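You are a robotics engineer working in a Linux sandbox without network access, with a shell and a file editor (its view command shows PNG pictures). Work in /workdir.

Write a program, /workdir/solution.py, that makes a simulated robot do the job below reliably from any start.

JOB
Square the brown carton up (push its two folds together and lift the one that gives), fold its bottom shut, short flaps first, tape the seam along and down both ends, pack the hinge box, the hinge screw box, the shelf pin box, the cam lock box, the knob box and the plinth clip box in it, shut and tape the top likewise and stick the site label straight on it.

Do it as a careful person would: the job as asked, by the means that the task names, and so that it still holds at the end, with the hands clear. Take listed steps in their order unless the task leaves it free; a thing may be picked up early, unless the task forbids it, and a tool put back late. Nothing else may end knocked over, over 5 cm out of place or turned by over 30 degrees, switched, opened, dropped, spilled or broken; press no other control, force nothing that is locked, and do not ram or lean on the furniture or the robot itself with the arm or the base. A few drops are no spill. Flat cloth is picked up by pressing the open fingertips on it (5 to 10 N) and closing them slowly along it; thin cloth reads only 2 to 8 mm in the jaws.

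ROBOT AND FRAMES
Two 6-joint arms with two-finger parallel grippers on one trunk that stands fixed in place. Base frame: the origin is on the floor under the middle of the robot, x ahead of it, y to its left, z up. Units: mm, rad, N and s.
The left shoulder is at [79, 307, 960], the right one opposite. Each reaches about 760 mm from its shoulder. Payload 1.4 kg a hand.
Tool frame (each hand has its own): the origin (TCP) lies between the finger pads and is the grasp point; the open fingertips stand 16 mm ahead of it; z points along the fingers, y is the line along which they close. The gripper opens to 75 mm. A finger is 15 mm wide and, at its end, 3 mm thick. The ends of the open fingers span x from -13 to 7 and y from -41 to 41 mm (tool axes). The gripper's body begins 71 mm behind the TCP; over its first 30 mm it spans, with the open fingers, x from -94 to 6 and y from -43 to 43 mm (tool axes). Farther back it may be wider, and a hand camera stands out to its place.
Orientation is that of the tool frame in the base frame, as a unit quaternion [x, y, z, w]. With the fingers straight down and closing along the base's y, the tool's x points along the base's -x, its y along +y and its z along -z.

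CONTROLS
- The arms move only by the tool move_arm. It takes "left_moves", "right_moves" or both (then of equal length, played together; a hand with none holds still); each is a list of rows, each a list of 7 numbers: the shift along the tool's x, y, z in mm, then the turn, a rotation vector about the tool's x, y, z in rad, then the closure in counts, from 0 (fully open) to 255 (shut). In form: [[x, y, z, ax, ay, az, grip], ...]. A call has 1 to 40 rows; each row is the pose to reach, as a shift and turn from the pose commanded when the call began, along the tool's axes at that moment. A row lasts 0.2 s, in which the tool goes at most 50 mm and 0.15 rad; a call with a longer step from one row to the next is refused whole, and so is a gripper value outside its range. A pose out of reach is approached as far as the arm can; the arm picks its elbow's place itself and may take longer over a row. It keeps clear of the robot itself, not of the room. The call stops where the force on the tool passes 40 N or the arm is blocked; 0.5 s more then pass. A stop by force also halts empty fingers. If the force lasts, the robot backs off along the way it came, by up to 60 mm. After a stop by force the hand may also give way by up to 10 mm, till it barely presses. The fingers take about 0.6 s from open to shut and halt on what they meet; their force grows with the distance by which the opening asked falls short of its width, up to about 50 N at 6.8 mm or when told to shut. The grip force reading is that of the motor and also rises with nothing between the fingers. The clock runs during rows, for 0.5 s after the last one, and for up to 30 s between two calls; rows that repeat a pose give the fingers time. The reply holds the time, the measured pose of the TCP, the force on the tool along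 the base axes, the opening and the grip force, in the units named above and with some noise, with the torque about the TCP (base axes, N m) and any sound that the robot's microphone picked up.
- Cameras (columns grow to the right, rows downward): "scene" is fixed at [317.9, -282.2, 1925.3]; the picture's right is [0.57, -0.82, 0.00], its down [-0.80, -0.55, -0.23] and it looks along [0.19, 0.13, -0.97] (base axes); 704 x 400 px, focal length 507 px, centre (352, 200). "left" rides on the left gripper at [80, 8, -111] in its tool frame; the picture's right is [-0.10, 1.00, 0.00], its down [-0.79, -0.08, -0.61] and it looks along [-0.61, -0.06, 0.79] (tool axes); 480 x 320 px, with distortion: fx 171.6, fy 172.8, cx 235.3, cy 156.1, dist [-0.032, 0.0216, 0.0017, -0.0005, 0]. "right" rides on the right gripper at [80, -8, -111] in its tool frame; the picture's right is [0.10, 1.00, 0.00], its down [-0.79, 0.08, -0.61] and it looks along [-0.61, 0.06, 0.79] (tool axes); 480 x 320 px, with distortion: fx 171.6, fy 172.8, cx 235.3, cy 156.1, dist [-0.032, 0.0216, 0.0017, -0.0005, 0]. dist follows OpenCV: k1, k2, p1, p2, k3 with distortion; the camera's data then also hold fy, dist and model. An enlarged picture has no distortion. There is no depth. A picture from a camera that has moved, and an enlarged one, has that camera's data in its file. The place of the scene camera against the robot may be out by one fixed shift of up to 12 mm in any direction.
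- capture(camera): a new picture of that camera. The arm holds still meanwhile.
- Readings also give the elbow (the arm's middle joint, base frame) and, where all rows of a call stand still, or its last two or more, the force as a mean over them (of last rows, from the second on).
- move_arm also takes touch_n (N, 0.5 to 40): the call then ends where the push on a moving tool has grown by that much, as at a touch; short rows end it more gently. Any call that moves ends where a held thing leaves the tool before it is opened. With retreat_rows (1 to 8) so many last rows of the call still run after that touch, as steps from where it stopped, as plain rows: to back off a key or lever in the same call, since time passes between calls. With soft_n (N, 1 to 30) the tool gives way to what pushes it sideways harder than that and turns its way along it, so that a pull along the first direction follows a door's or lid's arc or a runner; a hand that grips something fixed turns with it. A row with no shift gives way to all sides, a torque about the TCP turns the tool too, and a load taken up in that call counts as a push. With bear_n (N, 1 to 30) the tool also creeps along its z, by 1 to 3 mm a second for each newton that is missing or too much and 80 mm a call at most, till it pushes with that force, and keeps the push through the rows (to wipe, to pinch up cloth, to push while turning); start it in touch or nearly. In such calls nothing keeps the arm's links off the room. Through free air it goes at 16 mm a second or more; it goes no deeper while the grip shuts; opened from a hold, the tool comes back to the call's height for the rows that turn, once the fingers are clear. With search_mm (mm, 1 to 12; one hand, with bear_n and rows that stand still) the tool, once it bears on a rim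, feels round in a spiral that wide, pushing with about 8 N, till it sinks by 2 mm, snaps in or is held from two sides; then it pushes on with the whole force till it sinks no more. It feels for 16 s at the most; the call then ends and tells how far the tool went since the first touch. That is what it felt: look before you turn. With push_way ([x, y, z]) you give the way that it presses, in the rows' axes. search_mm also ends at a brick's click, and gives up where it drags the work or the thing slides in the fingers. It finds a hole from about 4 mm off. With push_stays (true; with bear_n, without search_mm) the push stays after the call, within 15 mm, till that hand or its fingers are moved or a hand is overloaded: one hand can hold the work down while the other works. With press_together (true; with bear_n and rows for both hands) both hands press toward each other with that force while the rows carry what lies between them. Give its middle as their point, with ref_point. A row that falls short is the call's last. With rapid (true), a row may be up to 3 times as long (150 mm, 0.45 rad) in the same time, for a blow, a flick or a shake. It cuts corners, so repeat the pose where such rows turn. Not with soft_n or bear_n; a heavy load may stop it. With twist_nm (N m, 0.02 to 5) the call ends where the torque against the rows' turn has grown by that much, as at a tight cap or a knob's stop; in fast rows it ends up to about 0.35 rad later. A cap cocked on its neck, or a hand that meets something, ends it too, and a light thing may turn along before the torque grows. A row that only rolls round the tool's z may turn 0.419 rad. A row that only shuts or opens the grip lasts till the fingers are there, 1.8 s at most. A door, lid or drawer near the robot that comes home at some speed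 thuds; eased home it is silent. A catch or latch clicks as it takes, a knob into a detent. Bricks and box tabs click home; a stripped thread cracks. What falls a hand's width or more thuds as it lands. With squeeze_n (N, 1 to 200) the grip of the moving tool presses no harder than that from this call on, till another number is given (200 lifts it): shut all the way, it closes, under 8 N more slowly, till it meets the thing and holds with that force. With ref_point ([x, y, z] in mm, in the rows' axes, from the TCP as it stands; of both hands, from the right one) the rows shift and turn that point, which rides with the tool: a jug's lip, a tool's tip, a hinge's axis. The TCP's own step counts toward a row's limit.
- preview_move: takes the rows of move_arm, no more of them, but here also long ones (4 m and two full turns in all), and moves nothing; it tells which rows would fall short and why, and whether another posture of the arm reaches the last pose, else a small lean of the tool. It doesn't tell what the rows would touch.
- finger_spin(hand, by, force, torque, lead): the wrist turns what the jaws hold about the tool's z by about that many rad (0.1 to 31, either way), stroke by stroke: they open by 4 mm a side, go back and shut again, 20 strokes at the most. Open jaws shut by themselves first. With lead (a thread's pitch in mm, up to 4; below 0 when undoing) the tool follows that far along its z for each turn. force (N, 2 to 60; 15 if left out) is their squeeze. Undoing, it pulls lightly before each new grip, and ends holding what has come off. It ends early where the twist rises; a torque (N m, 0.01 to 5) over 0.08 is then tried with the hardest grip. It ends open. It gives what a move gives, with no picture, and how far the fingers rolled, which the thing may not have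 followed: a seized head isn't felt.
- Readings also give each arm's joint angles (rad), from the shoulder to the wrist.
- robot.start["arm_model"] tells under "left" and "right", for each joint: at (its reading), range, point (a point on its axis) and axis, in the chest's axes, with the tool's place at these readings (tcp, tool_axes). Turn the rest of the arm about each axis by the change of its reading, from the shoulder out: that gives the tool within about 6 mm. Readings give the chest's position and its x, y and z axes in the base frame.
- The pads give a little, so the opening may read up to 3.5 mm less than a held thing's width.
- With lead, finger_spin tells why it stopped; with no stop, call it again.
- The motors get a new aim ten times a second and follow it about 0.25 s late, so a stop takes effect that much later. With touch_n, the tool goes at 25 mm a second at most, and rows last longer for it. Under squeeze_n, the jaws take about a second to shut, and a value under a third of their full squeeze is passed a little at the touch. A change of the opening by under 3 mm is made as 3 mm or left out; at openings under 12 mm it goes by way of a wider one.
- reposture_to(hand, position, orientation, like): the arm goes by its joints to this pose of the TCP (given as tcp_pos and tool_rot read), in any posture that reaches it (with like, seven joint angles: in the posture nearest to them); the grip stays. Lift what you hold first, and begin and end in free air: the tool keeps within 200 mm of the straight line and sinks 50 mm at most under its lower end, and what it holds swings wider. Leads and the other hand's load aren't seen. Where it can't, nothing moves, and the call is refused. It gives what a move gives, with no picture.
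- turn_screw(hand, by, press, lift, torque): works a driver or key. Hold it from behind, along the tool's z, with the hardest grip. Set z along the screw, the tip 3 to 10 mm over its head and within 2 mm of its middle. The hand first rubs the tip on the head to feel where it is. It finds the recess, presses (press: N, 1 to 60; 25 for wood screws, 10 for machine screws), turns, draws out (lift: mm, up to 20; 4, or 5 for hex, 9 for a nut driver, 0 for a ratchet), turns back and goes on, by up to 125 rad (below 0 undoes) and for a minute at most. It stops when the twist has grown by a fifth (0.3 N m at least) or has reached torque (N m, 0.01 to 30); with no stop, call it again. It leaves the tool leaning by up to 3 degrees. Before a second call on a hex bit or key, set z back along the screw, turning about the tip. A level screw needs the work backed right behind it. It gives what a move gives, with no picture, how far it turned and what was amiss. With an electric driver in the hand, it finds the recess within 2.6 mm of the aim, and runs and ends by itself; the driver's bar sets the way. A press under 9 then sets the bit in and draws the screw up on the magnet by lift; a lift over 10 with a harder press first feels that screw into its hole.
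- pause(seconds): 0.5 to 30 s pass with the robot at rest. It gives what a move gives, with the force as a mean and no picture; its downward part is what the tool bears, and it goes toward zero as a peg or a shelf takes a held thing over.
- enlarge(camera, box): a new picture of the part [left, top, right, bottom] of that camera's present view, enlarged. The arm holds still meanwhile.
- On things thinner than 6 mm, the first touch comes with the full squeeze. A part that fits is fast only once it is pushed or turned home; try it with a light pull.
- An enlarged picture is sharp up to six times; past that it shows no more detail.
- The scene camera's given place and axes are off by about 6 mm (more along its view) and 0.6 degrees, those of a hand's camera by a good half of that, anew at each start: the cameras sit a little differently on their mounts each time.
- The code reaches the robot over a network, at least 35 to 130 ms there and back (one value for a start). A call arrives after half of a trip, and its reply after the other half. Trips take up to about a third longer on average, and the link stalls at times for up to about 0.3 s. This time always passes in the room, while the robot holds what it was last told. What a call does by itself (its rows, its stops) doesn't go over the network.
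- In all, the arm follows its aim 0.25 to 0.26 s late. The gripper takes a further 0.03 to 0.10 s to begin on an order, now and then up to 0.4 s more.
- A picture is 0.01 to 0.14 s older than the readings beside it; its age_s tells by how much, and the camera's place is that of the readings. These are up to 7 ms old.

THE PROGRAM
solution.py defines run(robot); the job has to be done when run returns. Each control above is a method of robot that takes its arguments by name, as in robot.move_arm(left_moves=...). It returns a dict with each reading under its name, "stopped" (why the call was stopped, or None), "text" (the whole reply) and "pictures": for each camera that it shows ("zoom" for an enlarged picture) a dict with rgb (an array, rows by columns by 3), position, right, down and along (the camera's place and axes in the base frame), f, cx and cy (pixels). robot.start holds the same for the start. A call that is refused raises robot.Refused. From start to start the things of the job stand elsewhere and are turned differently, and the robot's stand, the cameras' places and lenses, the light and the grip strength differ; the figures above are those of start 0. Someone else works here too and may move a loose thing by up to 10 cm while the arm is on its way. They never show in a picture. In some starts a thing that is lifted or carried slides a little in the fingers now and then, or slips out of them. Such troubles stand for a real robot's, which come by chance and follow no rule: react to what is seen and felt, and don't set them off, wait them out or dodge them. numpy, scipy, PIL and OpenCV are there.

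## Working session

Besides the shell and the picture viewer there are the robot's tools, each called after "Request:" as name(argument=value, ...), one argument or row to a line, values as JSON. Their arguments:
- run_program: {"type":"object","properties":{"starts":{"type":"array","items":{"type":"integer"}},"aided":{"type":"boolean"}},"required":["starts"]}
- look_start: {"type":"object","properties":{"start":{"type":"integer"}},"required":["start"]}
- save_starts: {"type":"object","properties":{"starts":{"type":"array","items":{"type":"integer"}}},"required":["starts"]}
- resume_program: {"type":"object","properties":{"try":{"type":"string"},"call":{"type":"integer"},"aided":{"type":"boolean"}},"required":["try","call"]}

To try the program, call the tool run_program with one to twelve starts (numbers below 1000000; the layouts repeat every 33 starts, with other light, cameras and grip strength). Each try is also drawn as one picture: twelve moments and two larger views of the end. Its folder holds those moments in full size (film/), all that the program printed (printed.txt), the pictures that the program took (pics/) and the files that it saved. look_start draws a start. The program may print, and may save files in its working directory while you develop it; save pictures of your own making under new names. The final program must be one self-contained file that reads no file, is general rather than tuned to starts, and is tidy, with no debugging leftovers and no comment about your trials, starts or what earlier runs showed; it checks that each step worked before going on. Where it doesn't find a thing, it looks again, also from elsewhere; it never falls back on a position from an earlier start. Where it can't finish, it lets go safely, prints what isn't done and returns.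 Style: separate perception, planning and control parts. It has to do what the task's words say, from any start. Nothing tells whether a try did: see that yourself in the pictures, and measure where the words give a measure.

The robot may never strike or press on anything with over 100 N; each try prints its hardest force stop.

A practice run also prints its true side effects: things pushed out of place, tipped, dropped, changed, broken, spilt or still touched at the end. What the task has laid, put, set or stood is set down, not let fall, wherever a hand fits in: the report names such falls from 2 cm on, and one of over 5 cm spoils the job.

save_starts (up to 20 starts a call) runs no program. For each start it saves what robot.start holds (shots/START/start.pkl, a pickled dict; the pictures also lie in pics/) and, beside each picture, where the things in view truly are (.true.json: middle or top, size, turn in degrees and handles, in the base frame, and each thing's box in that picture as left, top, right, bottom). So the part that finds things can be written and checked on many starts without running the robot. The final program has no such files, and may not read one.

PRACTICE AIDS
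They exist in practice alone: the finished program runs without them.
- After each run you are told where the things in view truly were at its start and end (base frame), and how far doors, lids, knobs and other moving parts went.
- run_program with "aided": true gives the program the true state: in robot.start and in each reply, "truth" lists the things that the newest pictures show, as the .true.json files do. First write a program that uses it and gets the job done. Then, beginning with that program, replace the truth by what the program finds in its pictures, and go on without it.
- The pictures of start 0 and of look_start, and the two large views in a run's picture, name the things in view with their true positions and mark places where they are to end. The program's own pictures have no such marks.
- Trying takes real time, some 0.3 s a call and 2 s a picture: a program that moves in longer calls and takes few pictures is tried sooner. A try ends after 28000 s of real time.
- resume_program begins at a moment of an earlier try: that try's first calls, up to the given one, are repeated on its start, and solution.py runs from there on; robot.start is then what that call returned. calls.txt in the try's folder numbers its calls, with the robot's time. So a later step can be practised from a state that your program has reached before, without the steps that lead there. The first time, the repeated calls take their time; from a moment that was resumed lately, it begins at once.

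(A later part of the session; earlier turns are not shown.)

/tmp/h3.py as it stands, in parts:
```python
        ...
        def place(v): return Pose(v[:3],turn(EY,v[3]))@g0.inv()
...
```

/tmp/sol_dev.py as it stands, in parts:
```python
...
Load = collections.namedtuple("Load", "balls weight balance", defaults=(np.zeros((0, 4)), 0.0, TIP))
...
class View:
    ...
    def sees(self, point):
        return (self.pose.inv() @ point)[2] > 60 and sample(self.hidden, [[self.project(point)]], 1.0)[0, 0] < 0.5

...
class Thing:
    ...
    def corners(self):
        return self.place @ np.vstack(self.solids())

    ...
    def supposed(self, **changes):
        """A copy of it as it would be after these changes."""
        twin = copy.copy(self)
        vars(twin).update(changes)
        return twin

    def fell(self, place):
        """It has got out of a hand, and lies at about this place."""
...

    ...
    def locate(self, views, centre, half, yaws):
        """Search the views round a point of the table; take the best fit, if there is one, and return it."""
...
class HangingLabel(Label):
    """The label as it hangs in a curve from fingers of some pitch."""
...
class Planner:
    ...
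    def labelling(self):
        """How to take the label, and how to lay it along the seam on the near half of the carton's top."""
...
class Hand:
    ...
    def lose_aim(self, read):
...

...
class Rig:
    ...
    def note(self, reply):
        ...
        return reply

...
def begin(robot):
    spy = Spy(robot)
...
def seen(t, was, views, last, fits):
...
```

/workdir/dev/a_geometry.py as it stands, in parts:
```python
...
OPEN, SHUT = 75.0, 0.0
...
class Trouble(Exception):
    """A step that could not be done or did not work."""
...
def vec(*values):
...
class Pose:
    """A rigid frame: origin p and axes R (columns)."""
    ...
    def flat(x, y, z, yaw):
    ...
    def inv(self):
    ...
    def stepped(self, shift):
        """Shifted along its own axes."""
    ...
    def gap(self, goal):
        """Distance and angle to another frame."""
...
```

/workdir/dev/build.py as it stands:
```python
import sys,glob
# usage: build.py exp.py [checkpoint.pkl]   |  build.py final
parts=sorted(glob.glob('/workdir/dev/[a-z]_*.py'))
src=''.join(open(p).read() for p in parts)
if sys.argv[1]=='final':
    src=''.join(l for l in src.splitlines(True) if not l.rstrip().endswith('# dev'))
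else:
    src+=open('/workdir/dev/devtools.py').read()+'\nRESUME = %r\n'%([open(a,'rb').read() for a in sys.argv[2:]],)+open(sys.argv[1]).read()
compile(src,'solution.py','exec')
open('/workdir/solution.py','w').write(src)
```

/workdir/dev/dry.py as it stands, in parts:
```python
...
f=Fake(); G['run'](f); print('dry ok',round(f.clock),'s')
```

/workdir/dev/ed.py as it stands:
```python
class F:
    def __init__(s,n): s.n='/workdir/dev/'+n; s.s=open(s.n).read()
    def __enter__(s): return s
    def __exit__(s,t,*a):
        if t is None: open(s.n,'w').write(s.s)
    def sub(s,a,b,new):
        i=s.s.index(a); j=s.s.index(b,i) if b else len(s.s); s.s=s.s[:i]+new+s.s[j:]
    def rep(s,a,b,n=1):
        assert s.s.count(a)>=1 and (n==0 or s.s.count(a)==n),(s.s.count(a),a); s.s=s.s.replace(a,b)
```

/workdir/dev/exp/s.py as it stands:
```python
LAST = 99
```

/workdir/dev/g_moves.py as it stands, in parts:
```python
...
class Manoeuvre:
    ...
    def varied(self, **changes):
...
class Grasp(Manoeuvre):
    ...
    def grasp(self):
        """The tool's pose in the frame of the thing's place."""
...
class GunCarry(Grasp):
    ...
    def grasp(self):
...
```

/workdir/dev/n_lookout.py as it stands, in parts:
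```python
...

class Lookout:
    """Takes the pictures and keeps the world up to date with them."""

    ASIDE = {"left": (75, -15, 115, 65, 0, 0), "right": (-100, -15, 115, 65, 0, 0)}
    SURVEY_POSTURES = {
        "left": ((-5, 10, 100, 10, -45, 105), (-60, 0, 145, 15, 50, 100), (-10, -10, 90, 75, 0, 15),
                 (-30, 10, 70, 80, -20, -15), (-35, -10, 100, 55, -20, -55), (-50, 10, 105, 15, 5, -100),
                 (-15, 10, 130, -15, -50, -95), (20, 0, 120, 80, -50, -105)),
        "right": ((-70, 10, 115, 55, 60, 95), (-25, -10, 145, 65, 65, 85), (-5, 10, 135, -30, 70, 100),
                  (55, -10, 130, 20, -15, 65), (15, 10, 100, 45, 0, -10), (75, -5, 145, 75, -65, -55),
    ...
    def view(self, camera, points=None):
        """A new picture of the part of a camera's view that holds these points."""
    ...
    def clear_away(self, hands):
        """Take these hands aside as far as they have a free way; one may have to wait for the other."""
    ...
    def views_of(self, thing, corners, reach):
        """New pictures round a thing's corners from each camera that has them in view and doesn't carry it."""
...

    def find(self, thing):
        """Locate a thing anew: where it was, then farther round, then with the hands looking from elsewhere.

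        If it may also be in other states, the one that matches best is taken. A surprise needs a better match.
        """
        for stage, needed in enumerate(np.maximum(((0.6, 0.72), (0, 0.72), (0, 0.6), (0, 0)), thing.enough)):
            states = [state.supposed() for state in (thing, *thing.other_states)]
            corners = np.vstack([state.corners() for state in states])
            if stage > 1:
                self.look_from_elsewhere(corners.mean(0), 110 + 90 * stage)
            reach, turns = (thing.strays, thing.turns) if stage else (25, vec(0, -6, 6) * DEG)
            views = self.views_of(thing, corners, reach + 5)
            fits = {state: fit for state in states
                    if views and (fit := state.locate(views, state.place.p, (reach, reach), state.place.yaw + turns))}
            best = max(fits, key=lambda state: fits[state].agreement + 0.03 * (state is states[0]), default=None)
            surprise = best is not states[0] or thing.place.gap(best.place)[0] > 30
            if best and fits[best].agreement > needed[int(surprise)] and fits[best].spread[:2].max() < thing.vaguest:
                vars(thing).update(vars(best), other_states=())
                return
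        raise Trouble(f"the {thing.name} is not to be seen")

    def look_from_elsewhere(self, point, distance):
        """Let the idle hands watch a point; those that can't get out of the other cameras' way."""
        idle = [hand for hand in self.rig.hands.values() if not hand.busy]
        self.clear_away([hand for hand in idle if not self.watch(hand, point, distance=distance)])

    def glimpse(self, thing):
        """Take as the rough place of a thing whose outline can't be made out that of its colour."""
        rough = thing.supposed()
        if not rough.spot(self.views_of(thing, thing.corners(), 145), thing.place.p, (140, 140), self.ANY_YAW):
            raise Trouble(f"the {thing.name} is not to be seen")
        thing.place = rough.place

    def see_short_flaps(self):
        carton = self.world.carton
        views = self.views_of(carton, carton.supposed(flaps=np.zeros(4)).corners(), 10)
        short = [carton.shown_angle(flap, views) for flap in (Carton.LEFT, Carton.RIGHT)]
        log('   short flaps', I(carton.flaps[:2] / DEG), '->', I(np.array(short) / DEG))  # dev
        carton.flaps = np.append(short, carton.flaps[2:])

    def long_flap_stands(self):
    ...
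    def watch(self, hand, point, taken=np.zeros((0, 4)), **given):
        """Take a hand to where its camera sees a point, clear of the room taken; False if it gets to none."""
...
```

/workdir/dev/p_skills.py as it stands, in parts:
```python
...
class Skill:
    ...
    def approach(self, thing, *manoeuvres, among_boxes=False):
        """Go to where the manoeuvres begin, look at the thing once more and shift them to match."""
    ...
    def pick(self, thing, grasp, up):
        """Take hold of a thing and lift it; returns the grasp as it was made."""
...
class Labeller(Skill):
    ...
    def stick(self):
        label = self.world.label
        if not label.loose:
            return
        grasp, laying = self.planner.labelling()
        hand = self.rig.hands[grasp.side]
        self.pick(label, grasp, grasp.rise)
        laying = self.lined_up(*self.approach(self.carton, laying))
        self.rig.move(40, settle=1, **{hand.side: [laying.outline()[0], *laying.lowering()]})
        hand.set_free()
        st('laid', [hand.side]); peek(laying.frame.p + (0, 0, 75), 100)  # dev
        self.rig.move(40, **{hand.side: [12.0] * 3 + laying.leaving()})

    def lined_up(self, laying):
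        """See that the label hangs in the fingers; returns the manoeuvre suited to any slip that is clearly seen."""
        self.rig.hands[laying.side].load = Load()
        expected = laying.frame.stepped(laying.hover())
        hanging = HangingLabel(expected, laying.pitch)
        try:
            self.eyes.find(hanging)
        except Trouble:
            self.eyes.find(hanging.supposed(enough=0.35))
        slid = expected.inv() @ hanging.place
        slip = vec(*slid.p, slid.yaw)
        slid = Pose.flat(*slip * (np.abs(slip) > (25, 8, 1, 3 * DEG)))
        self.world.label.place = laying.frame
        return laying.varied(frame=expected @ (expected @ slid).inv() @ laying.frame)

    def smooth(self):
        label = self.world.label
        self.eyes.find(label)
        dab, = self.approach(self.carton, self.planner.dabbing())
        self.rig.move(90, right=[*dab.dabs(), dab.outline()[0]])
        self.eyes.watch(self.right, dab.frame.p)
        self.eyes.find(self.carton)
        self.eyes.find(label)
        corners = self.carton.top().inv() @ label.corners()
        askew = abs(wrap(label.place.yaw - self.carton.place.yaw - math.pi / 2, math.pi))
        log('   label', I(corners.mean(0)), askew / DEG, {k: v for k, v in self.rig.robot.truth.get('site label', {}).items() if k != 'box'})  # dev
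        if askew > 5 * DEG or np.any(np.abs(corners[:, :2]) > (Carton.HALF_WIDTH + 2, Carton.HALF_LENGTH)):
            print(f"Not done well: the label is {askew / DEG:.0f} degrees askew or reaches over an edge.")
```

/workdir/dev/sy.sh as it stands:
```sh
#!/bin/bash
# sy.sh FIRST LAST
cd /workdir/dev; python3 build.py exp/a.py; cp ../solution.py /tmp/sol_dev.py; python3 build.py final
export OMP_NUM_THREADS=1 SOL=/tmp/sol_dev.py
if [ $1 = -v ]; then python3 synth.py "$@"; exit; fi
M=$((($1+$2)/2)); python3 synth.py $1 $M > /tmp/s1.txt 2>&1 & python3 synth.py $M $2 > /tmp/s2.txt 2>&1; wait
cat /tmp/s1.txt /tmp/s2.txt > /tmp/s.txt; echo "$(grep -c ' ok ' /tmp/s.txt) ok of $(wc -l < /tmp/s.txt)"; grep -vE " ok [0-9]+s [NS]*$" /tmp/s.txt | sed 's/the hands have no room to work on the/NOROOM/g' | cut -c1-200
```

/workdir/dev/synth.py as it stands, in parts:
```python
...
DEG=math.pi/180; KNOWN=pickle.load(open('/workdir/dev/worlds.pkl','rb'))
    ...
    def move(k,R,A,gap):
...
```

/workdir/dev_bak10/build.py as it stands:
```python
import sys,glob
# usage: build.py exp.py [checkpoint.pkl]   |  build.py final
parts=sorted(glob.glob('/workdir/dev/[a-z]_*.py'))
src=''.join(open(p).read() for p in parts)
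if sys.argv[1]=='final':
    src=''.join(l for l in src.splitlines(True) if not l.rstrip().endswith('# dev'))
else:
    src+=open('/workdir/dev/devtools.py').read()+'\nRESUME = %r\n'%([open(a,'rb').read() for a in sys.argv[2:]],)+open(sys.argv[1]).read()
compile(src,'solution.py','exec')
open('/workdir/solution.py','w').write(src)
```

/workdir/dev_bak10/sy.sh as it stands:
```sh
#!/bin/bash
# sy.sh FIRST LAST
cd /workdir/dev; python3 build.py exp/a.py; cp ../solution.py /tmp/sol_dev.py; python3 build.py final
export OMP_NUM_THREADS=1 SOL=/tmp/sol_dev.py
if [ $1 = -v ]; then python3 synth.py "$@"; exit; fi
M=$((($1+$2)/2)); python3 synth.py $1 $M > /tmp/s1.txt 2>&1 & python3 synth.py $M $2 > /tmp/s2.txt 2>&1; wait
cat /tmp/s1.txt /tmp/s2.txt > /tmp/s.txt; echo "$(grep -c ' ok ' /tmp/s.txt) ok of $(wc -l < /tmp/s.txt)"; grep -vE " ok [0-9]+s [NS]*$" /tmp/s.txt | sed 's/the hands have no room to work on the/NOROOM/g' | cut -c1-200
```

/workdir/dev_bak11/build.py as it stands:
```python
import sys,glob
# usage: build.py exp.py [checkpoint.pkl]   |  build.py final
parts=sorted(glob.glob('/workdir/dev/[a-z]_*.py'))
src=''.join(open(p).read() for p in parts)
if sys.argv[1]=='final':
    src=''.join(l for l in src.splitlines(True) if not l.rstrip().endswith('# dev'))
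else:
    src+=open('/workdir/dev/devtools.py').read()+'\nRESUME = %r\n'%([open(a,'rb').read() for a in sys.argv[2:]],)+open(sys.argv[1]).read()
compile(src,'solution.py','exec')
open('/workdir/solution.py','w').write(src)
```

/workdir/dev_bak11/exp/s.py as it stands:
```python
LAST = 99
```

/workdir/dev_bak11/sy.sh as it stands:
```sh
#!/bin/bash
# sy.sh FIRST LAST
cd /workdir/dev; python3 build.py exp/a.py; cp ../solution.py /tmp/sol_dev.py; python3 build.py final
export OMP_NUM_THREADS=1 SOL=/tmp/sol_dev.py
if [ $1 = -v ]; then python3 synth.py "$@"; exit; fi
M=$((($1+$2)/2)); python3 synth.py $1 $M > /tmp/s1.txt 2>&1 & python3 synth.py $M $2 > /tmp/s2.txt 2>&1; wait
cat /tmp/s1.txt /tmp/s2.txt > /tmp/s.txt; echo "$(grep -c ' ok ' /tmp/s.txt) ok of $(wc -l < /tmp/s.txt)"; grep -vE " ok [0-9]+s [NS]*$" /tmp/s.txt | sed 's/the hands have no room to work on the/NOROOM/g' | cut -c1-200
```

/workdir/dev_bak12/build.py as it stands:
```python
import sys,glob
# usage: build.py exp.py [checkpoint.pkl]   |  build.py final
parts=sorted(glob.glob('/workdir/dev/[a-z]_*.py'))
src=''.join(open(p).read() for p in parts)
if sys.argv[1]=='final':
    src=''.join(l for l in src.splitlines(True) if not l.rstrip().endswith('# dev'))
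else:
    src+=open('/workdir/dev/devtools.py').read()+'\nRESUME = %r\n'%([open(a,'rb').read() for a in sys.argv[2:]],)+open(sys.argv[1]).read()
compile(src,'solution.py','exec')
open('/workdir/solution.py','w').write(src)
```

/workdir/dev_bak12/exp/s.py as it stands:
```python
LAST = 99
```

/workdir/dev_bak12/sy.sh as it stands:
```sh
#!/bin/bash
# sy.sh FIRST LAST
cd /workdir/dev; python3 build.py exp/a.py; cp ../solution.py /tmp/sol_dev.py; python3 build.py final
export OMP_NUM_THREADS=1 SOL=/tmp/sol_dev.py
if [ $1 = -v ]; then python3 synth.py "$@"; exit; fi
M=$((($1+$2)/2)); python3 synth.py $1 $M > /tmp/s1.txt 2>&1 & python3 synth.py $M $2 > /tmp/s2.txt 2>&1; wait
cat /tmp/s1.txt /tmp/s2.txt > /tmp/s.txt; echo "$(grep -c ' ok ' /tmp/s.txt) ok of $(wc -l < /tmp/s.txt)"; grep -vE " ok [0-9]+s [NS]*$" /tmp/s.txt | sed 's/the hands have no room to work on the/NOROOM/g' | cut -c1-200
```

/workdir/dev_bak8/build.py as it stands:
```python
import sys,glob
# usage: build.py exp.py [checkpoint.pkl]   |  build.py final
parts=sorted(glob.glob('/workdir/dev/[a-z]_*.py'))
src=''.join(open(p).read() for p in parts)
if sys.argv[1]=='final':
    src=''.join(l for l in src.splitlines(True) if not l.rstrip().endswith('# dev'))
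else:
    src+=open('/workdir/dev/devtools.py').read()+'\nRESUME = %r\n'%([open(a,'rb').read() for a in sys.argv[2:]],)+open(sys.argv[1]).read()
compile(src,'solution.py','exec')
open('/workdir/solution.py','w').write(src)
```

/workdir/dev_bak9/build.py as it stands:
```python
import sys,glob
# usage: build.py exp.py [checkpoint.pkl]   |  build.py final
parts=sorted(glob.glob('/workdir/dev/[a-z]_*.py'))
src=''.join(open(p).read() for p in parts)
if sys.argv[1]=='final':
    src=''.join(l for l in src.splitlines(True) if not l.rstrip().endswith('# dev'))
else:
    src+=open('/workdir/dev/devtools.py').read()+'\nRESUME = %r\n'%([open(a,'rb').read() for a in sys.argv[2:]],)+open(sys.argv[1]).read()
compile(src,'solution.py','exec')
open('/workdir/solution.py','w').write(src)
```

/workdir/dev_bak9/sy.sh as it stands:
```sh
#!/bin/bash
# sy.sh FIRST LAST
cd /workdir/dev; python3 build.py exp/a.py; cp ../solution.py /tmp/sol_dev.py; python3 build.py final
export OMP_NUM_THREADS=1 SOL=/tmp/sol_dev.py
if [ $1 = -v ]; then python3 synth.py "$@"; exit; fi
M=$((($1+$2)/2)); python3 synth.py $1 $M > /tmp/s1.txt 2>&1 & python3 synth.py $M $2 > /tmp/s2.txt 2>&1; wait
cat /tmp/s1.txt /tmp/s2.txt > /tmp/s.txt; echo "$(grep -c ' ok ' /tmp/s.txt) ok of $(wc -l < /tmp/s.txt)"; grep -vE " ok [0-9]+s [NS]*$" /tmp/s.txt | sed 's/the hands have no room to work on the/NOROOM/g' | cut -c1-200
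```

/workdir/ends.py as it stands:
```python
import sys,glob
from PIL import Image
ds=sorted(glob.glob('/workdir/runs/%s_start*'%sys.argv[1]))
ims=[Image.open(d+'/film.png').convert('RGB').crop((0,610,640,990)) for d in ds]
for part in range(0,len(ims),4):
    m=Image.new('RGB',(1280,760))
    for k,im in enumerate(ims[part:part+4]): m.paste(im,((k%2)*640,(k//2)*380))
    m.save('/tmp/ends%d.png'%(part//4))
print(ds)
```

```bash
cd /workdir/dev; grep -n "class LabelLaying" -A42 g_moves.py; python3 - <<'E'
exec(open('/workdir/dev/ed.py').read())
with F('n_lookout.py') as f:
    f.sub('    def find(self, thing):','    def glimpse(','''    def find(self, thing):
        """Locate a thing anew: where it was, then farther round, then with the hands looking from elsewhere.

        A surprise needs a better match, and at first an open view. A fair match will do if no later look is better.
        """
        needs, likeliest = np.maximum(((0.6, 0.72), (0, 0.72), (0, 0.6), (0, 0)), thing.enough), None
        for stage, needed in enumerate(needs):
            if stage > 1:
                self.look_from_elsewhere((likeliest or thing).corners().mean(0), 110 + 90 * stage)
            match = self.match(thing, *((thing.strays, thing.turns) if stage else (25, vec(0, -6, 6) * DEG)))
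            if not match or (match.surprise and match.in_view < 0.5 and stage < 2):
                continue
            if match.agreement > needed[int(match.surprise)]:
                likeliest = match.state
                break
            if match.agreement > needs[2, 1]:
                likeliest = match.state
        if not likeliest:
            raise Trouble(f"the {thing.name} is not to be seen")
        vars(thing).update(vars(likeliest), other_states=())

    def match(self, thing, reach, turns):
        """Of the states that a thing may be in, the one that new pictures show best; None if its place is vague."""
        states = [state.supposed() for state in (thing, *thing.other_states)]
        views = self.views_of(thing, np.vstack([state.corners() for state in states]), reach + 5)
        fits = {state: fit for state in states
                if views and (fit := state.locate(views, state.place.p, (reach, reach), state.place.yaw + turns))}
        best = max(fits, key=lambda state: fits[state].agreement + 0.03 * (state is states[0]), default=None)
        if not best or fits[best].spread[:2].max() >= thing.vaguest:
            return None
        surprise = best is not states[0] or thing.place.gap(best.place)[0] > 30
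        in_view = np.mean([any(view.sees(corner) for view in views) for corner in best.corners()])
        return Match(best, fits[best].agreement, surprise, in_view)

    def look_from_elsewhere(self, point, distance):
        """Let the idle hands watch a point between open fingers; those that can't get out of the cameras' way."""
        idle = [hand for hand in self.rig.hands.values() if not hand.busy]
        watching = [hand for hand in idle if self.watch(hand, point, distance=distance)]
        if watching:
            self.rig.move(settle=2, **{hand.side: OPEN for hand in watching})
        self.clear_away([hand for hand in idle if hand not in watching])

''')
    f.rep('''class Lookout:
''','''# How pictures show a thing: its state, how well, whether that was unexpected, and the share of it in view.
Match = collections.namedtuple("Match", "state agreement surprise in_view")


class Lookout:
''')
with F('p_skills.py') as f:
    f.rep('''        grasp, laying = self.planner.labelling()
        hand = self.rig.hands[grasp.side]
        self.pick(label, grasp, grasp.rise)
        laying = self.lined_up(*self.approach(self.carton, laying))
''','''        grasp, planned = self.planner.labelling()
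        hand, hover = self.rig.hands[grasp.side], Pose(planned.hover())
        self.pick(label, grasp, grasp.rise)
        laying, = self.approach(self.carton, planned)
        slip, label.place = self.slip(planned), laying.frame
        laying = laying.varied(frame=laying.frame @ hover @ slip.inv() @ hover.inv())
''')
    f.sub('    def lined_up(self','    def smooth(self','''    def slip(self, laying):
        """See that the label hangs where this manoeuvre begins; returns any slip that is clearly seen."""
        self.rig.hands[laying.side].load = Load()
        expected = laying.frame.stepped(laying.hover())
        hanging = HangingLabel(expected, laying.pitch)
        try:
            self.eyes.find(hanging)
        except Trouble:
            self.eyes.find(hanging.supposed(enough=0.35))
        slid = expected.inv() @ hanging.place
        slip = vec(*slid.p, slid.yaw)
        return Pose.flat(*slip * (np.abs(slip) > (25, 8, 1, 3 * DEG)))

''')
E
sed -n 1,200p synth.py | grep -n "find\|locate\|lined_up\|Lookout\." ; grep -n "def stepped" -B22 -A6 a_geometry.py | head -60
```

```text
621:class LabelLaying(LabelGrasp):
622-    """Sets the far end of the hanging label on its place, which is the frame, and lowers the rest."""
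623-
624-    choices = dict(pitch=(25, 35, 45))
625-
626-    def reach(self, slope, up=0.0):
627-        """Where the fingers are, from their place on the flat label, when the label rises to them at this slope."""
628-        length = Label.FREE_LENGTH - np.interp(slope, (10, 30), (3, 0))
629-        return vec(Label.FREE_LENGTH - length * cos(slope), 0, length * sin(slope) + up)
630-
631-    def hover(self):
632-        return self.reach(Label.droop(self.pitch), 30)
633-
634-    def lowering(self):
635-        slopes = np.linspace(Label.droop(self.pitch), 10, 5)
636-        return [self.step(self.pinching(self.reach(slope)), SHUT) for slope in slopes]
637-
638-    def leaving(self):
639-        rows = (0, 0), (32, 0), (45, 30)
640-        return [self.step(self.pinching(self.reach(10, up) - EX * back), 12) for back, up in rows]
641-
642-    def outline(self):
643-        return [self.step(self.pinching(self.hover()), SHUT), *self.leaving()]
644-
645-
646-class Dab(Manoeuvre):
647-    """The right fingertips press the label on, from its middle outward; the frame lies on the label."""
648-
649-    choices = dict(pitch=(80, 70, 60), roll=(90, -90))
650-
651-    def at(self, across, along, up, force=0.0):
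652-        return self.step(facing((across, along, up + 2), 0, self.pitch, self.roll, part=TIP), SHUT, -EZ * force)
653-
654-    def dabs(self):
655-        spots = [(across, sign * along) for along in (7, 21, 35, 49) for sign in (1, -1) for across in (20, -20)]
656-        rows = (12, 0), (0, 7), (0, 7), (0, 7), (12, 0), (12, 0)
657-        return [self.at(*spot, up, force) for spot in spots for up, force in rows]
658-
659-    def outline(self):
660-        return [self.at(0, 0, 45), *(self.at(across, along, 0, 7) for across in (20, -20) for along in (49, -49))]
30:G['Lookout'].survey=survey; G['Lookout'].boxes_moved=G['Lookout'].long_flap_stands=G['Lookout'].see_short_flaps=lambda s:False; G['Lookout'].find=lambda *a,**k: None
39:    low=sorted({(float(e),k) for l in lines for k,e in re.findall(r'(\w+)\([^)]*\) (-?[\d.]+)',l) if float(e)<.25})
79-    def flat(x, y, z, yaw):
80-        return Pose((x, y, z), turn(EZ, yaw))
81-
82-    @staticmethod
83-    def aimed(p, z, x):
84-        """Frame at p with the given z axis and its x axis as near to x as may be."""
85-        z = unit(z)
86-        x = unit(np.asarray(x, float) - z * np.dot(x, z))
87-        return Pose(p, np.column_stack([x, np.cross(z, x), z]))
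88-
89-    def __matmul__(self, thing):
90-        if isinstance(thing, Pose):
91-            return Pose(self.p + self.R @ thing.p, self.R @ thing.R)
92-        return np.asarray(thing, float) @ self.R.T + self.p
93-
94-    def inv(self):
95-        return Pose(-self.R.T @ self.p, self.R.T)
96-
97-    def moved(self, shift):
98-        """Shifted along the axes of the parent frame."""
99-        return Pose(self.p + np.asarray(shift, float), self.R)
100-
101:    def stepped(self, shift):
102-        """Shifted along its own axes."""
103-        return Pose(self @ shift, self.R)
104-
105-    def swung(self, point, axis, angle):
106-        """Turned about a line of the parent frame."""
107-        R = turn(axis, angle)
```

```bash
cd /workdir/dev; cat > exp/g165.py <<'E'
def run(robot):
    job = begin(robot); rig = job.rig; rig.note(robot.start); w = job.world
    for h in rig.hands.values(): h.lose_aim(h.read); h.opening = h.gap
    job.eyes.find(w.carton)
    w.gun.fell(Pose.flat(615, -610, w.height, 10 * DEG))
    job.run()
E
python3 build.py exp/g165.py /workdir/runs/138_start165/cp_21.pkl
```

```text
(no output)
```

Request:
resume_program(
  try="137_start165",
  call=576,
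  aided=true,
)

```text
start 165: the program ran to its end; ended at 981 s after 37 calls; force stops 0; side effects: none; picture: runs/139_start165/film.png
truly, at the start (base frame, mm): hinge box middle [407.0, 112.0, 758.0], turned -112.0 degrees; brown carton inside top [500.0, -270.0, 828.0], turned -90.0 degrees; hinge screw box middle [386.0, -28.0, 756.0], turned 164.0 degrees; shelf pin box middle [461.0, -96.0, 754.0], turned -159.0 degrees; cam lock box middle [628.0, 78.0, 757.0], turned -86.0 degrees; knob box middle [531.0, 67.0, 759.0], turned -2.0 degrees; plinth clip box middle [542.0, -88.0, 757.0], turned -89.0 degrees; site label middle [665.0, -25.0, 815.0], turned -90.0 degrees; brown carton left bottom flap middle [455.0, -235.0, 749.0], turned to 0.0 degrees (shut 90.0, open 0.0); brown carton front bottom flap middle [451.0, -270.0, 742.0], turned to 0.0 degrees (shut 90.0, open 0.0); brown carton back bottom flap middle [451.0, -440.0, 752.0], turned to 0.0 degrees (shut 90.0, open 0.0); brown carton left wall middle [545.0, -235.0, 749.0], turned to 2.0 degrees (shut 90.0, open 0.0); brown carton back wall middle [545.0, -440.0, 752.0], turned to 178.0 degrees (shut 90.0, open 0.0); brown carton left top flap middle [635.0, -235.0, 749.0], turned to 0.0 degrees (shut 90.0, open 0.0); brown carton front top flap middle [639.0, -270.0, 742.0], turned to 0.0 degrees (shut 90.0, open 0.0); brown carton back top flap middle [639.0, -440.0, 752.0], turned to 0.0 degrees (shut 90.0, open 0.0)
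truly, at the end (base frame, mm): brown carton middle [558.0, -269.0, 792.0], turned -66.0 degrees; hinge box middle [480.0, -380.0, 765.0], turned -157.0 degrees; hinge screw box middle [543.0, -360.0, 763.0], turned 24.0 degrees; shelf pin box middle [450.0, -313.0, 757.0], turned -155.0 degrees; cam lock box middle [503.0, -293.0, 762.0], turned -154.0 degrees; knob box middle [450.0, -327.0, 798.0], turned -157.0 degrees; plinth clip box middle [511.0, -310.0, 797.0], turned -153.0 degrees; site label middle [449.0, -324.0, 845.0], turned -156.0 degrees
truly, parts that move: brown carton left bottom flap turns from 90 (shut) to 0 (open) degrees: 0 at the start, 0 to 163.2 on the way, 89.7 at the end; brown carton front bottom flap turns from 90 (shut) to 0 (open) degrees: 0 at the start, -1.3 to 90.3 on the way, 90 at the end; brown carton back bottom flap turns from 90 (shut) to 0 (open) degrees: 0 at the start, -2.5 to 90.3 on the way, 90 at the end; brown carton left wall turns from 90 (shut) to 0 (open) degrees: 2 at the start, 2 to 135 on the way, 89.5 at the end; brown carton back wall turns from 90 (shut) to 0 (open) degrees: 178 at the start, 45 to 178 on the way, 90.5 at the end; brown carton left top flap turns from 90 (shut) to 0 (open) degrees: 0 at the start, -3.5 to 161.8 on the way, 89.9 at the end; brown carton front top flap turns from 90 (shut) to 0 (open) degrees: 0 at the start, -1.9 to 90.3 on the way, 90.2 at the end; brown carton back top flap turns from 90 (shut) to 0 (open) degrees: 0 at the start, -0.7 to 90.3 on the way, 90.2 at the end
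The carton is packed, taped and labelled.
```

```bash
cd /workdir/dev; cut -c1-170 ../runs/139_start165/log.txt; echo 'LAST = 11' > exp/s11.py; python3 build.py exp/s11.py /workdir/runs/138_start166/cp_10.pkl
```

```text
[628]  saw carton by sl [0.27, 0.85] at 480,-303/24 moved 2,0/-0.4 spread 91 flaps 89,86,88,88
[631]  saw tape gun by srl [0.08, 0.2] at 588,-603/23 moved -27,7/12.6
[634]  saw tape gun by srl [0.43, 0.69] at 498,-628/32 moved -117,-18/22.0
[641]  saw tape gun by sr [0.46, 0.8] at 498,-628/32 moved -117,-18/21.7
plan GunCarry(55 -8) 0.95
[643]  saw tape gun by r [0.44, 0.77, np.float64(1.6)] at 503,-625/32 moved 4,3/0.8
[646] lifted | r tip 476,-665,774 lag -14,4,-26 push 0,0,0 g21.8
[650]  saw tape gun by r [0.34, 0.78] at 441,-596/46 moved 1,-1/1.4
plan GunCarry(48 -8) 1.00
[652]  saw tape gun by r [0.37, 0.8] at 441,-596/46 moved -1,-1/-0.4
[655] lifted | r tip 427,-641,776 lag -9,-1,-22 push 0,0,1 g21.8
[660]  saw tape gun by sr [0.4, 0.84] at 563,-660/4 moved -8,0/0.8
== checkpoint 22 call 661 t976
```

Request:
resume_program(
  try="138_start166",
  call=280,
  aided=true,
)

```text
start 166: the program ran to its end; ended at 513 s after 37 calls; force stops 0; side effects: none; picture: runs/140_start166/film.png
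truly, at the start (base frame, mm): brown carton middle [385.0, -95.0, 742.0], turned -93.0 degrees; hinge box middle [336.0, 270.0, 758.0], turned -89.0 degrees; brown carton inside top [340.0, -92.0, 828.0], turned -93.0 degrees; hinge screw box middle [264.0, 112.0, 756.0], turned 108.0 degrees; shelf pin box middle [404.0, 91.0, 754.0], turned -110.0 degrees; cam lock box middle [299.0, 385.0, 757.0], turned -45.0 degrees; knob box middle [438.0, 189.0, 759.0], turned 79.0 degrees; plinth clip box middle [453.0, 321.0, 757.0], turned -178.0 degrees; site label middle [574.0, 140.0, 815.0], turned -70.0 degrees; brown carton left bottom flap middle [297.0, -55.0, 749.0], turned to 0.0 degrees (shut 90.0, open 0.0); brown carton front bottom flap middle [291.0, -90.0, 742.0], turned to 0.0 degrees (shut 90.0, open 0.0); brown carton left wall middle [387.0, -60.0, 749.0], turned to 2.0 degrees (shut 90.0, open 0.0); brown carton left top flap middle [476.0, -64.0, 749.0], turned to 0.0 degrees (shut 90.0, open 0.0); brown carton front top flap middle [479.0, -100.0, 742.0], turned to 0.0 degrees (shut 90.0, open 0.0); brown carton back bottom flap middle [282.0, -260.0, 752.0], turned to 0.0 degrees (shut 90.0, open 0.0); brown carton back wall middle [376.0, -264.0, 752.0], turned to 178.0 degrees (shut 90.0, open 0.0)
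truly, at the end (base frame, mm): brown carton middle [568.0, -243.0, 792.0], turned -68.0 degrees; hinge box middle [336.0, 270.0, 758.0], turned -89.0 degrees; brown carton inside top [488.0, -276.0, 748.0], turned -68.0 degrees; hinge screw box middle [264.0, 112.0, 756.0], turned 108.0 degrees; shelf pin box middle [404.0, 91.0, 754.0], turned -110.0 degrees; cam lock box middle [299.0, 385.0, 757.0], turned -45.0 degrees; knob box middle [438.0, 189.0, 759.0], turned 79.0 degrees; plinth clip box middle [453.0, 321.0, 757.0], turned -178.0 degrees; site label middle [574.0, 140.0, 815.0], turned -70.0 degrees; brown carton front top flap middle [568.0, -243.0, 886.0], turned to -0.2 degrees (shut 90.0, open 0.0); brown carton left top flap middle [442.0, -165.0, 882.0], turned to -0.0 degrees (shut 90.0, open 0.0); brown carton right top flap middle [535.0, -391.0, 882.0], turned to 0.0 degrees (shut 90.0, open 0.0); brown carton back top flap middle [409.0, -313.0, 886.0], turned to 0.3 degrees (shut 90.0, open 0.0); brown carton left wall middle [442.0, -165.0, 792.0], turned to 88.6 degrees (shut 90.0, open 0.0); brown carton right wall middle [534.0, -391.0, 792.0], turned to 88.6 degrees (shut 90.0, open 0.0); brown carton front bottom flap middle [528.0, -260.0, 742.0], turned to 90.2 degrees (shut 90.0, open 0.0)
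truly, parts that move: brown carton left bottom flap turns from 90 (shut) to 0 (open) degrees: 0 at the start, 0 to 160.5 on the way, 90 at the end; brown carton front bottom flap turns from 90 (shut) to 0 (open) degrees: 0 at the start, -1.3 to 90.3 on the way, 90.2 at the end; brown carton left wall turns from 90 (shut) to 0 (open) degrees: 2 at the start, 2 to 135 on the way, 88.6 at the end; brown carton left top flap turns from 90 (shut) to 0 (open) degrees: 0 at the start, 0 to 0 on the way, -0 at the end; brown carton front top flap turns from 90 (shut) to 0 (open) degrees: 0 at the start, -2 to 2.2 on the way, -0.2 at the end; brown carton back bottom flap turns from 90 (shut) to 0 (open) degrees: 0 at the start, -1.5 to 90.3 on the way, 90.3 at the end; brown carton back wall turns from 90 (shut) to 0 (open) degrees: 178 at the start, 45 to 178 on the way, 91.4 at the end; brown carton right bottom flap turns from 90 (shut) to 0 (open) degrees: -0 at the start, -0 to 166.7 on the way, 90 at the end
The carton is packed, taped and labelled.
```

```bash
cd /workdir/dev; cut -c1-170 ../runs/140_start166/log.txt; python3 build.py exp/s.py /workdir/runs/138_start166/cp_19.pkl
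```

```text
plan LayDown(70 70 42) 1.00 LayDown(40 60 42) 1.00
[286]  saw carton by srl [0.34, 0.76] at 444,-282/22 moved 4,0/-1.1 spread 90 flaps 86,86,88,89
[289] hang | l tip 389,-132,1001 lag -1,24,-29 push 1,-6,1 g75.0 | r tip 408,-323,1003 lag 9,-24,-11 push 0,6,0 g75.0
    truth: carton 375,-234,986 yaw -84.0 tilt 160, fbf 90, lbf 90, lw 89, rbf 90, rw 89
[293]  saw carton by s [0.09, 0.98, np.float64(3.0)] at 502,-220/5 moved 2,-2/-0.5 spread 90 flaps 0,1,-4,0
[293]  saw carton by s [0.03, 0.32, np.float64(29.9)] at 458,-281/4 moved 13,1/-17.6 spread 90 flaps 86,86,88,89
[294]  saw carton by s [0.1, 0.96, np.float64(2.9)] at 492,-291/-86 moved -9,-72/-90.6 spread 90 flaps 0,0,-5,0
[294]  saw carton by s [0.08, 1.0] at 453,-223/4 moved 9,59/-17.6 spread 89 flaps 86,86,88,89
[301]  saw carton by srl [0.36, 0.72] at 501,-221/4 moved 0,-3/-1.1 spread 91 flaps 3,0,1,-4
[301]  saw carton by srl [0.34, 0.47] at 455,-226/3 moved 11,56/-18.7 spread 91 flaps 86,88,91,92
    truth: carton 507,-221,915 yaw -86.0 tilt 180, fbf 90, lbf 90, lw 89, rw 89
== checkpoint 11 call 302 t494 -> stand_up
plan StandUp(35 75 -90) 1.00
[307]  saw carton by srl [0.38, 0.79] at 501,-219/4 moved 0,2/0.5 spread 91 flaps 4,1,0,-3
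[316]  saw carton by srl [0.35, 0.82] at 483,-275/23 moved -17,-5/1.7 spread 92 flaps -1,-8,-1,0
[316]  saw carton by srl [0.32, 0.44] at 520,-254/23 moved 19,-35/18.2 spread 92 flaps 8,-1,8,-6
    truth: carton 568,-243,792 yaw -68.0 tilt 90, fbf 90, lw 89, rw 89
== checkpoint 12 call 317 t513
```

Request:
resume_program(
  try="138_start166",
  call=717,
  aided=true,
)

```text
start 166: the program ran to its end; ended at 1194 s after 51 calls; force stops 0; side effects: none; picture: runs/141_start166/film.png
truly, at the start (base frame, mm): brown carton middle [385.0, -95.0, 742.0], turned -93.0 degrees; hinge box middle [336.0, 270.0, 758.0], turned -89.0 degrees; brown carton inside top [340.0, -92.0, 828.0], turned -93.0 degrees; hinge screw box middle [264.0, 112.0, 756.0], turned 108.0 degrees; shelf pin box middle [404.0, 91.0, 754.0], turned -110.0 degrees; cam lock box middle [299.0, 385.0, 757.0], turned -45.0 degrees; knob box middle [438.0, 189.0, 759.0], turned 79.0 degrees; plinth clip box middle [453.0, 321.0, 757.0], turned -178.0 degrees; site label middle [574.0, 140.0, 815.0], turned -70.0 degrees; brown carton left bottom flap middle [297.0, -55.0, 749.0], turned to 0.0 degrees (shut 90.0, open 0.0); brown carton front bottom flap middle [291.0, -90.0, 742.0], turned to 0.0 degrees (shut 90.0, open 0.0); brown carton left wall middle [387.0, -60.0, 749.0], turned to 2.0 degrees (shut 90.0, open 0.0); brown carton left top flap middle [476.0, -64.0, 749.0], turned to 0.0 degrees (shut 90.0, open 0.0); brown carton front top flap middle [479.0, -100.0, 742.0], turned to 0.0 degrees (shut 90.0, open 0.0); brown carton back bottom flap middle [282.0, -260.0, 752.0], turned to 0.0 degrees (shut 90.0, open 0.0); brown carton back wall middle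 [376.0, -264.0, 752.0], turned to 178.0 degrees (shut 90.0, open 0.0)
truly, at the end (base frame, mm): site label middle [474.0, -293.0, 845.0], turned -161.0 degrees
truly, parts that move: brown carton left bottom flap turns from 90 (shut) to 0 (open) degrees: 0 at the start, 0 to 90 on the way, 89.7 at the end; brown carton front bottom flap turns from 90 (shut) to 0 (open) degrees: 0 at the start, 0 to 90.2 on the way, 90 at the end; brown carton left wall turns from 90 (shut) to 0 (open) degrees: 2 at the start, 2 to 89.4 on the way, 89.4 at the end; brown carton left top flap turns from 90 (shut) to 0 (open) degrees: 0 at the start, 0 to 90 on the way, 90 at the end; brown carton front top flap turns from 90 (shut) to 0 (open) degrees: 0 at the start, 0 to 90.3 on the way, 90.2 at the end; brown carton back bottom flap turns from 90 (shut) to 0 (open) degrees: 0 at the start, 0 to 90.3 on the way, 90 at the end; brown carton back wall turns from 90 (shut) to 0 (open) degrees: 178 at the start, 90.6 to 178 on the way, 90.6 at the end; brown carton back top flap turns from 90 (shut) to 0 (open) degrees: 0.2 at the start, -0.8 to 90.3 on the way, 90.2 at the end
The carton is packed, taped and labelled.
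```

```bash
cd /workdir/dev; cut -c1-170 ../runs/141_start166/log.txt
```

```text
plan LabelGrasp(15) 1.00
[721]  saw site label by sl [0.62, 0.73] at 563,144/20 moved -1,0/-0.2
[724] lifted | l tip 529,123,917 lag 1,0,-4 push -1,0,0 g0.2
plan LabelLaying(25) 1.00
[727]  saw carton by sl [0.24, 0.77] at 502,-274/20 moved 0,-2/-3.9 spread 92 flaps 90,88,88,90
[728]  saw site label by s [0.36, 1.0] at 479,-304/-66 moved 4,1/0.3
[729] laid | l tip 449,-257,868 lag 0,-1,5 push 1,-2,-1 g0.2
    truth: carton 592,-246,792 yaw -70.0 tilt 90, bbf 90, btf 90, bw 91, ftf 90, ltf 90, lw 89, rtf 90
== checkpoint 20 call 732 t1118 -> smooth
[734]  saw site label by sl [0.67, 0.82] at 468,-290/-70 moved 1,-3/0.1
plan Dab(80 90) 1.00
[740]  saw carton by srl [0.27, 0.84] at 503,-272/20 moved 1,3/0.2 spread 91 flaps 90,88,87,89
[749]  saw carton by srl [0.23, 0.8] at 504,-274/20 moved 1,-3/0.2 spread 91 flaps 90,88,88,89
[752]  saw site label by srl [0.53, 1.0] at 468,-293/-71 moved 0,-3/-0.3
   label -40,-6,2 0.56 {'name': 'site label', 'centre': [474.0, -293.0, 845.0], 'size': [76.0, 114.0, 0.0], 'yaw': -161.0, 'tilt': 0, 'foot_top_z': [844.0, 845.0]}
== checkpoint 21 call 753 t1172 -> return_gun
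plan GunCarry(75 0) 1.00
[756]  saw tape gun by rl [0.43, 0.95] at 415,-577/37 moved 3,2/-0.1
[759] lifted | r tip 380,-627,769 lag -10,2,-19 push 0,0,2 g21.8
[765]  saw tape gun by srl [0.29, 0.84] at 427,-485/-25 moved 3,-1/0.9
== checkpoint 22 call 766 t1187
```

```bash
cd /workdir; python3 ends.py 137; ls runs/141_start166/ runs/141_start166/film; cd dev; ./sy.sh 0 33
```

```text
['/workdir/runs/137_start164', '/workdir/runs/137_start165', '/workdir/runs/137_start166', '/workdir/runs/137_start167', '/workdir/runs/137_start168', '/workdir/runs/137_start169', '/workdir/runs/137_start170', '/workdir/runs/137_start171']
runs/141_start166/:
calls.txt
cp_20.pkl
cp_21.pkl
cp_22.pkl
film
film.png
log.txt
peek_0730.jpg
pics
printed.txt
saw_0721.jpg
saw_0721.pkl
saw_0727.jpg
saw_0727.pkl
saw_0728.jpg
saw_0728.pkl
saw_0734.jpg
saw_0734.pkl
saw_0740.jpg
saw_0740.pkl
saw_0749.jpg
saw_0749.pkl
saw_0752.jpg
saw_0752.pkl
saw_0756.jpg
saw_0756.pkl
saw_0765.jpg
saw_0765.pkl
solution.py

runs/141_start166/film:
00_453s.png
01_504s.png
02_531s.png
03_594s.png
04_663s.png
05_740s.png
06_780s.png
07_867s.png
08_963s.png
09_1068s.png
10_1126s.png
11_1194s.png
30 ok of 30
```

View /tmp/ends0.png

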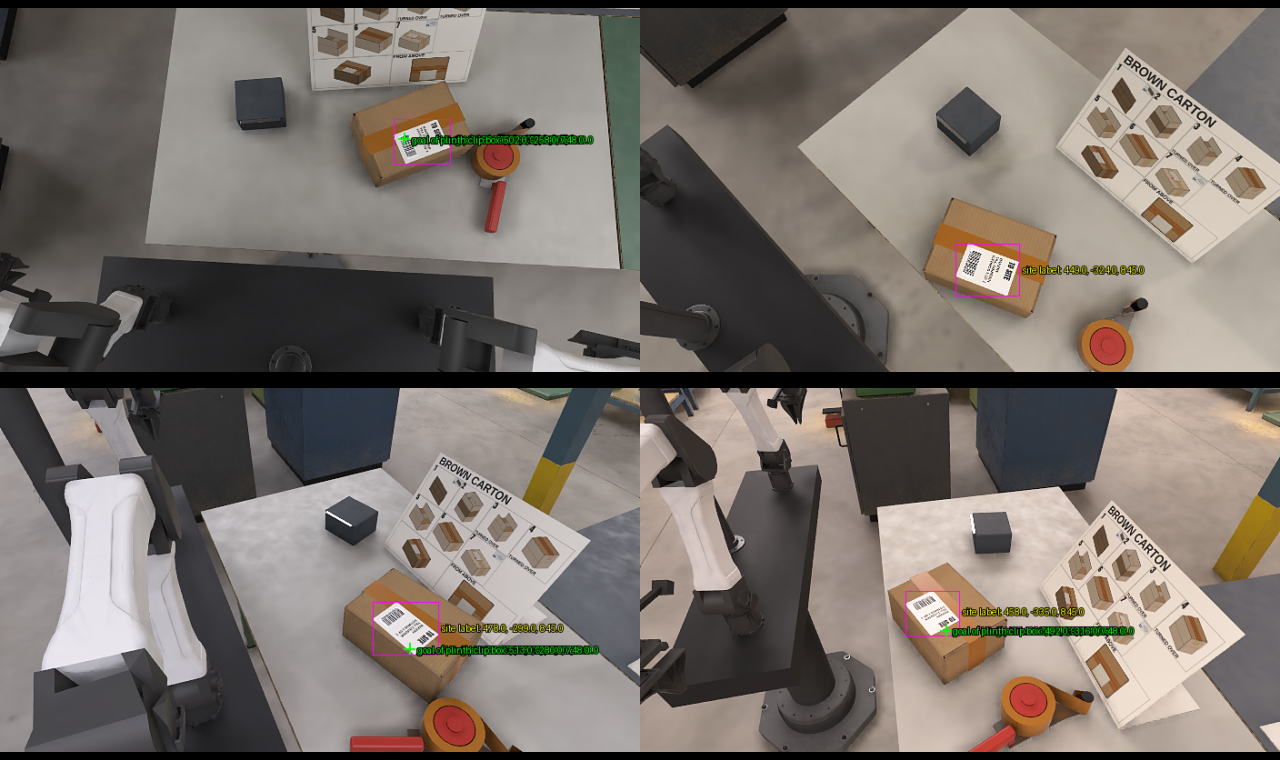

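View /tmp/ends1.png

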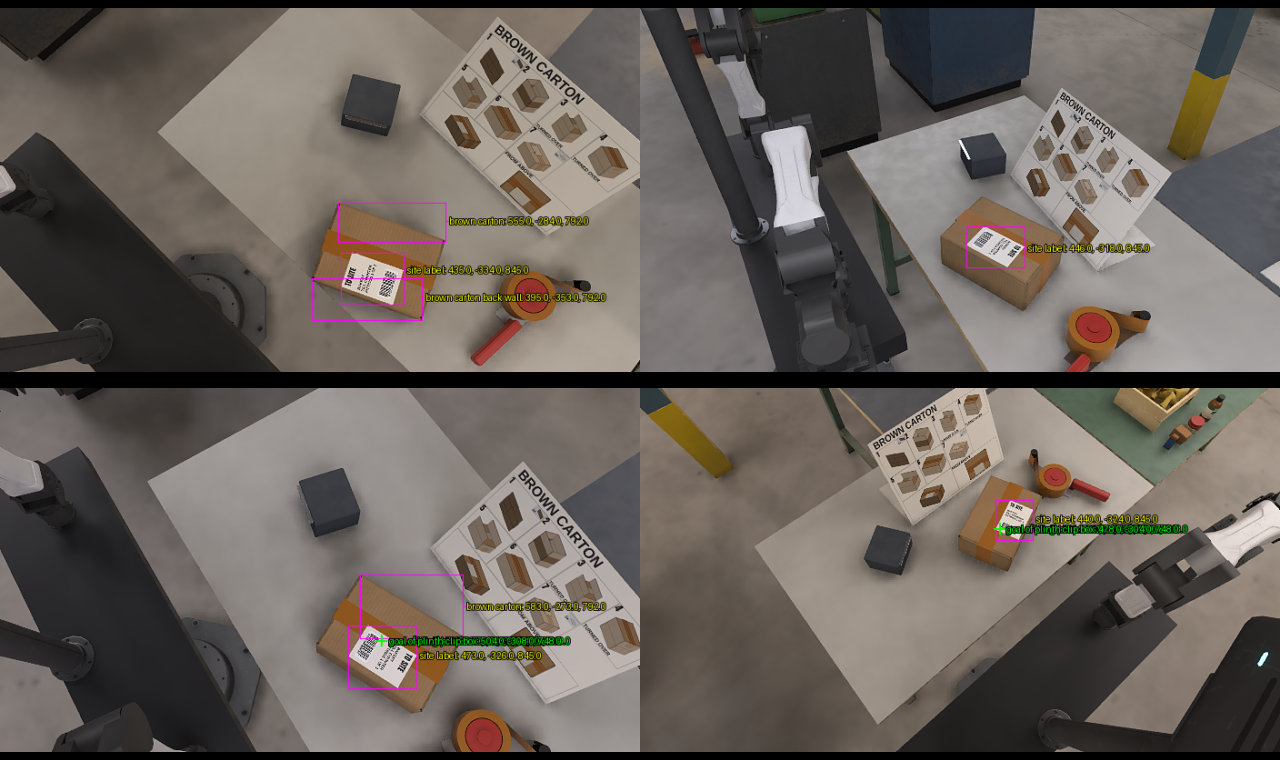

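View /workdir/runs/141_start166/saw_0749.jpg

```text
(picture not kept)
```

```bash
cd /workdir/dev; python3 build.py final; cd ..; grep -nE "# dev|[^.]log\(|peek\(|truth|open\(|pickle|imwrite" solution.py; awk 'length>120' solution.py; python3 dev/unused.py; wc -l solution.py; md5sum solution.py; rm -rf dev_bak13; cp -r dev dev_bak13
```

```text
arg more_seeds 748 seeds
arg spot 1377 sign
3501 solution.py
013e129400d4d81b9bbd03fa5ad893cc  solution.py
```

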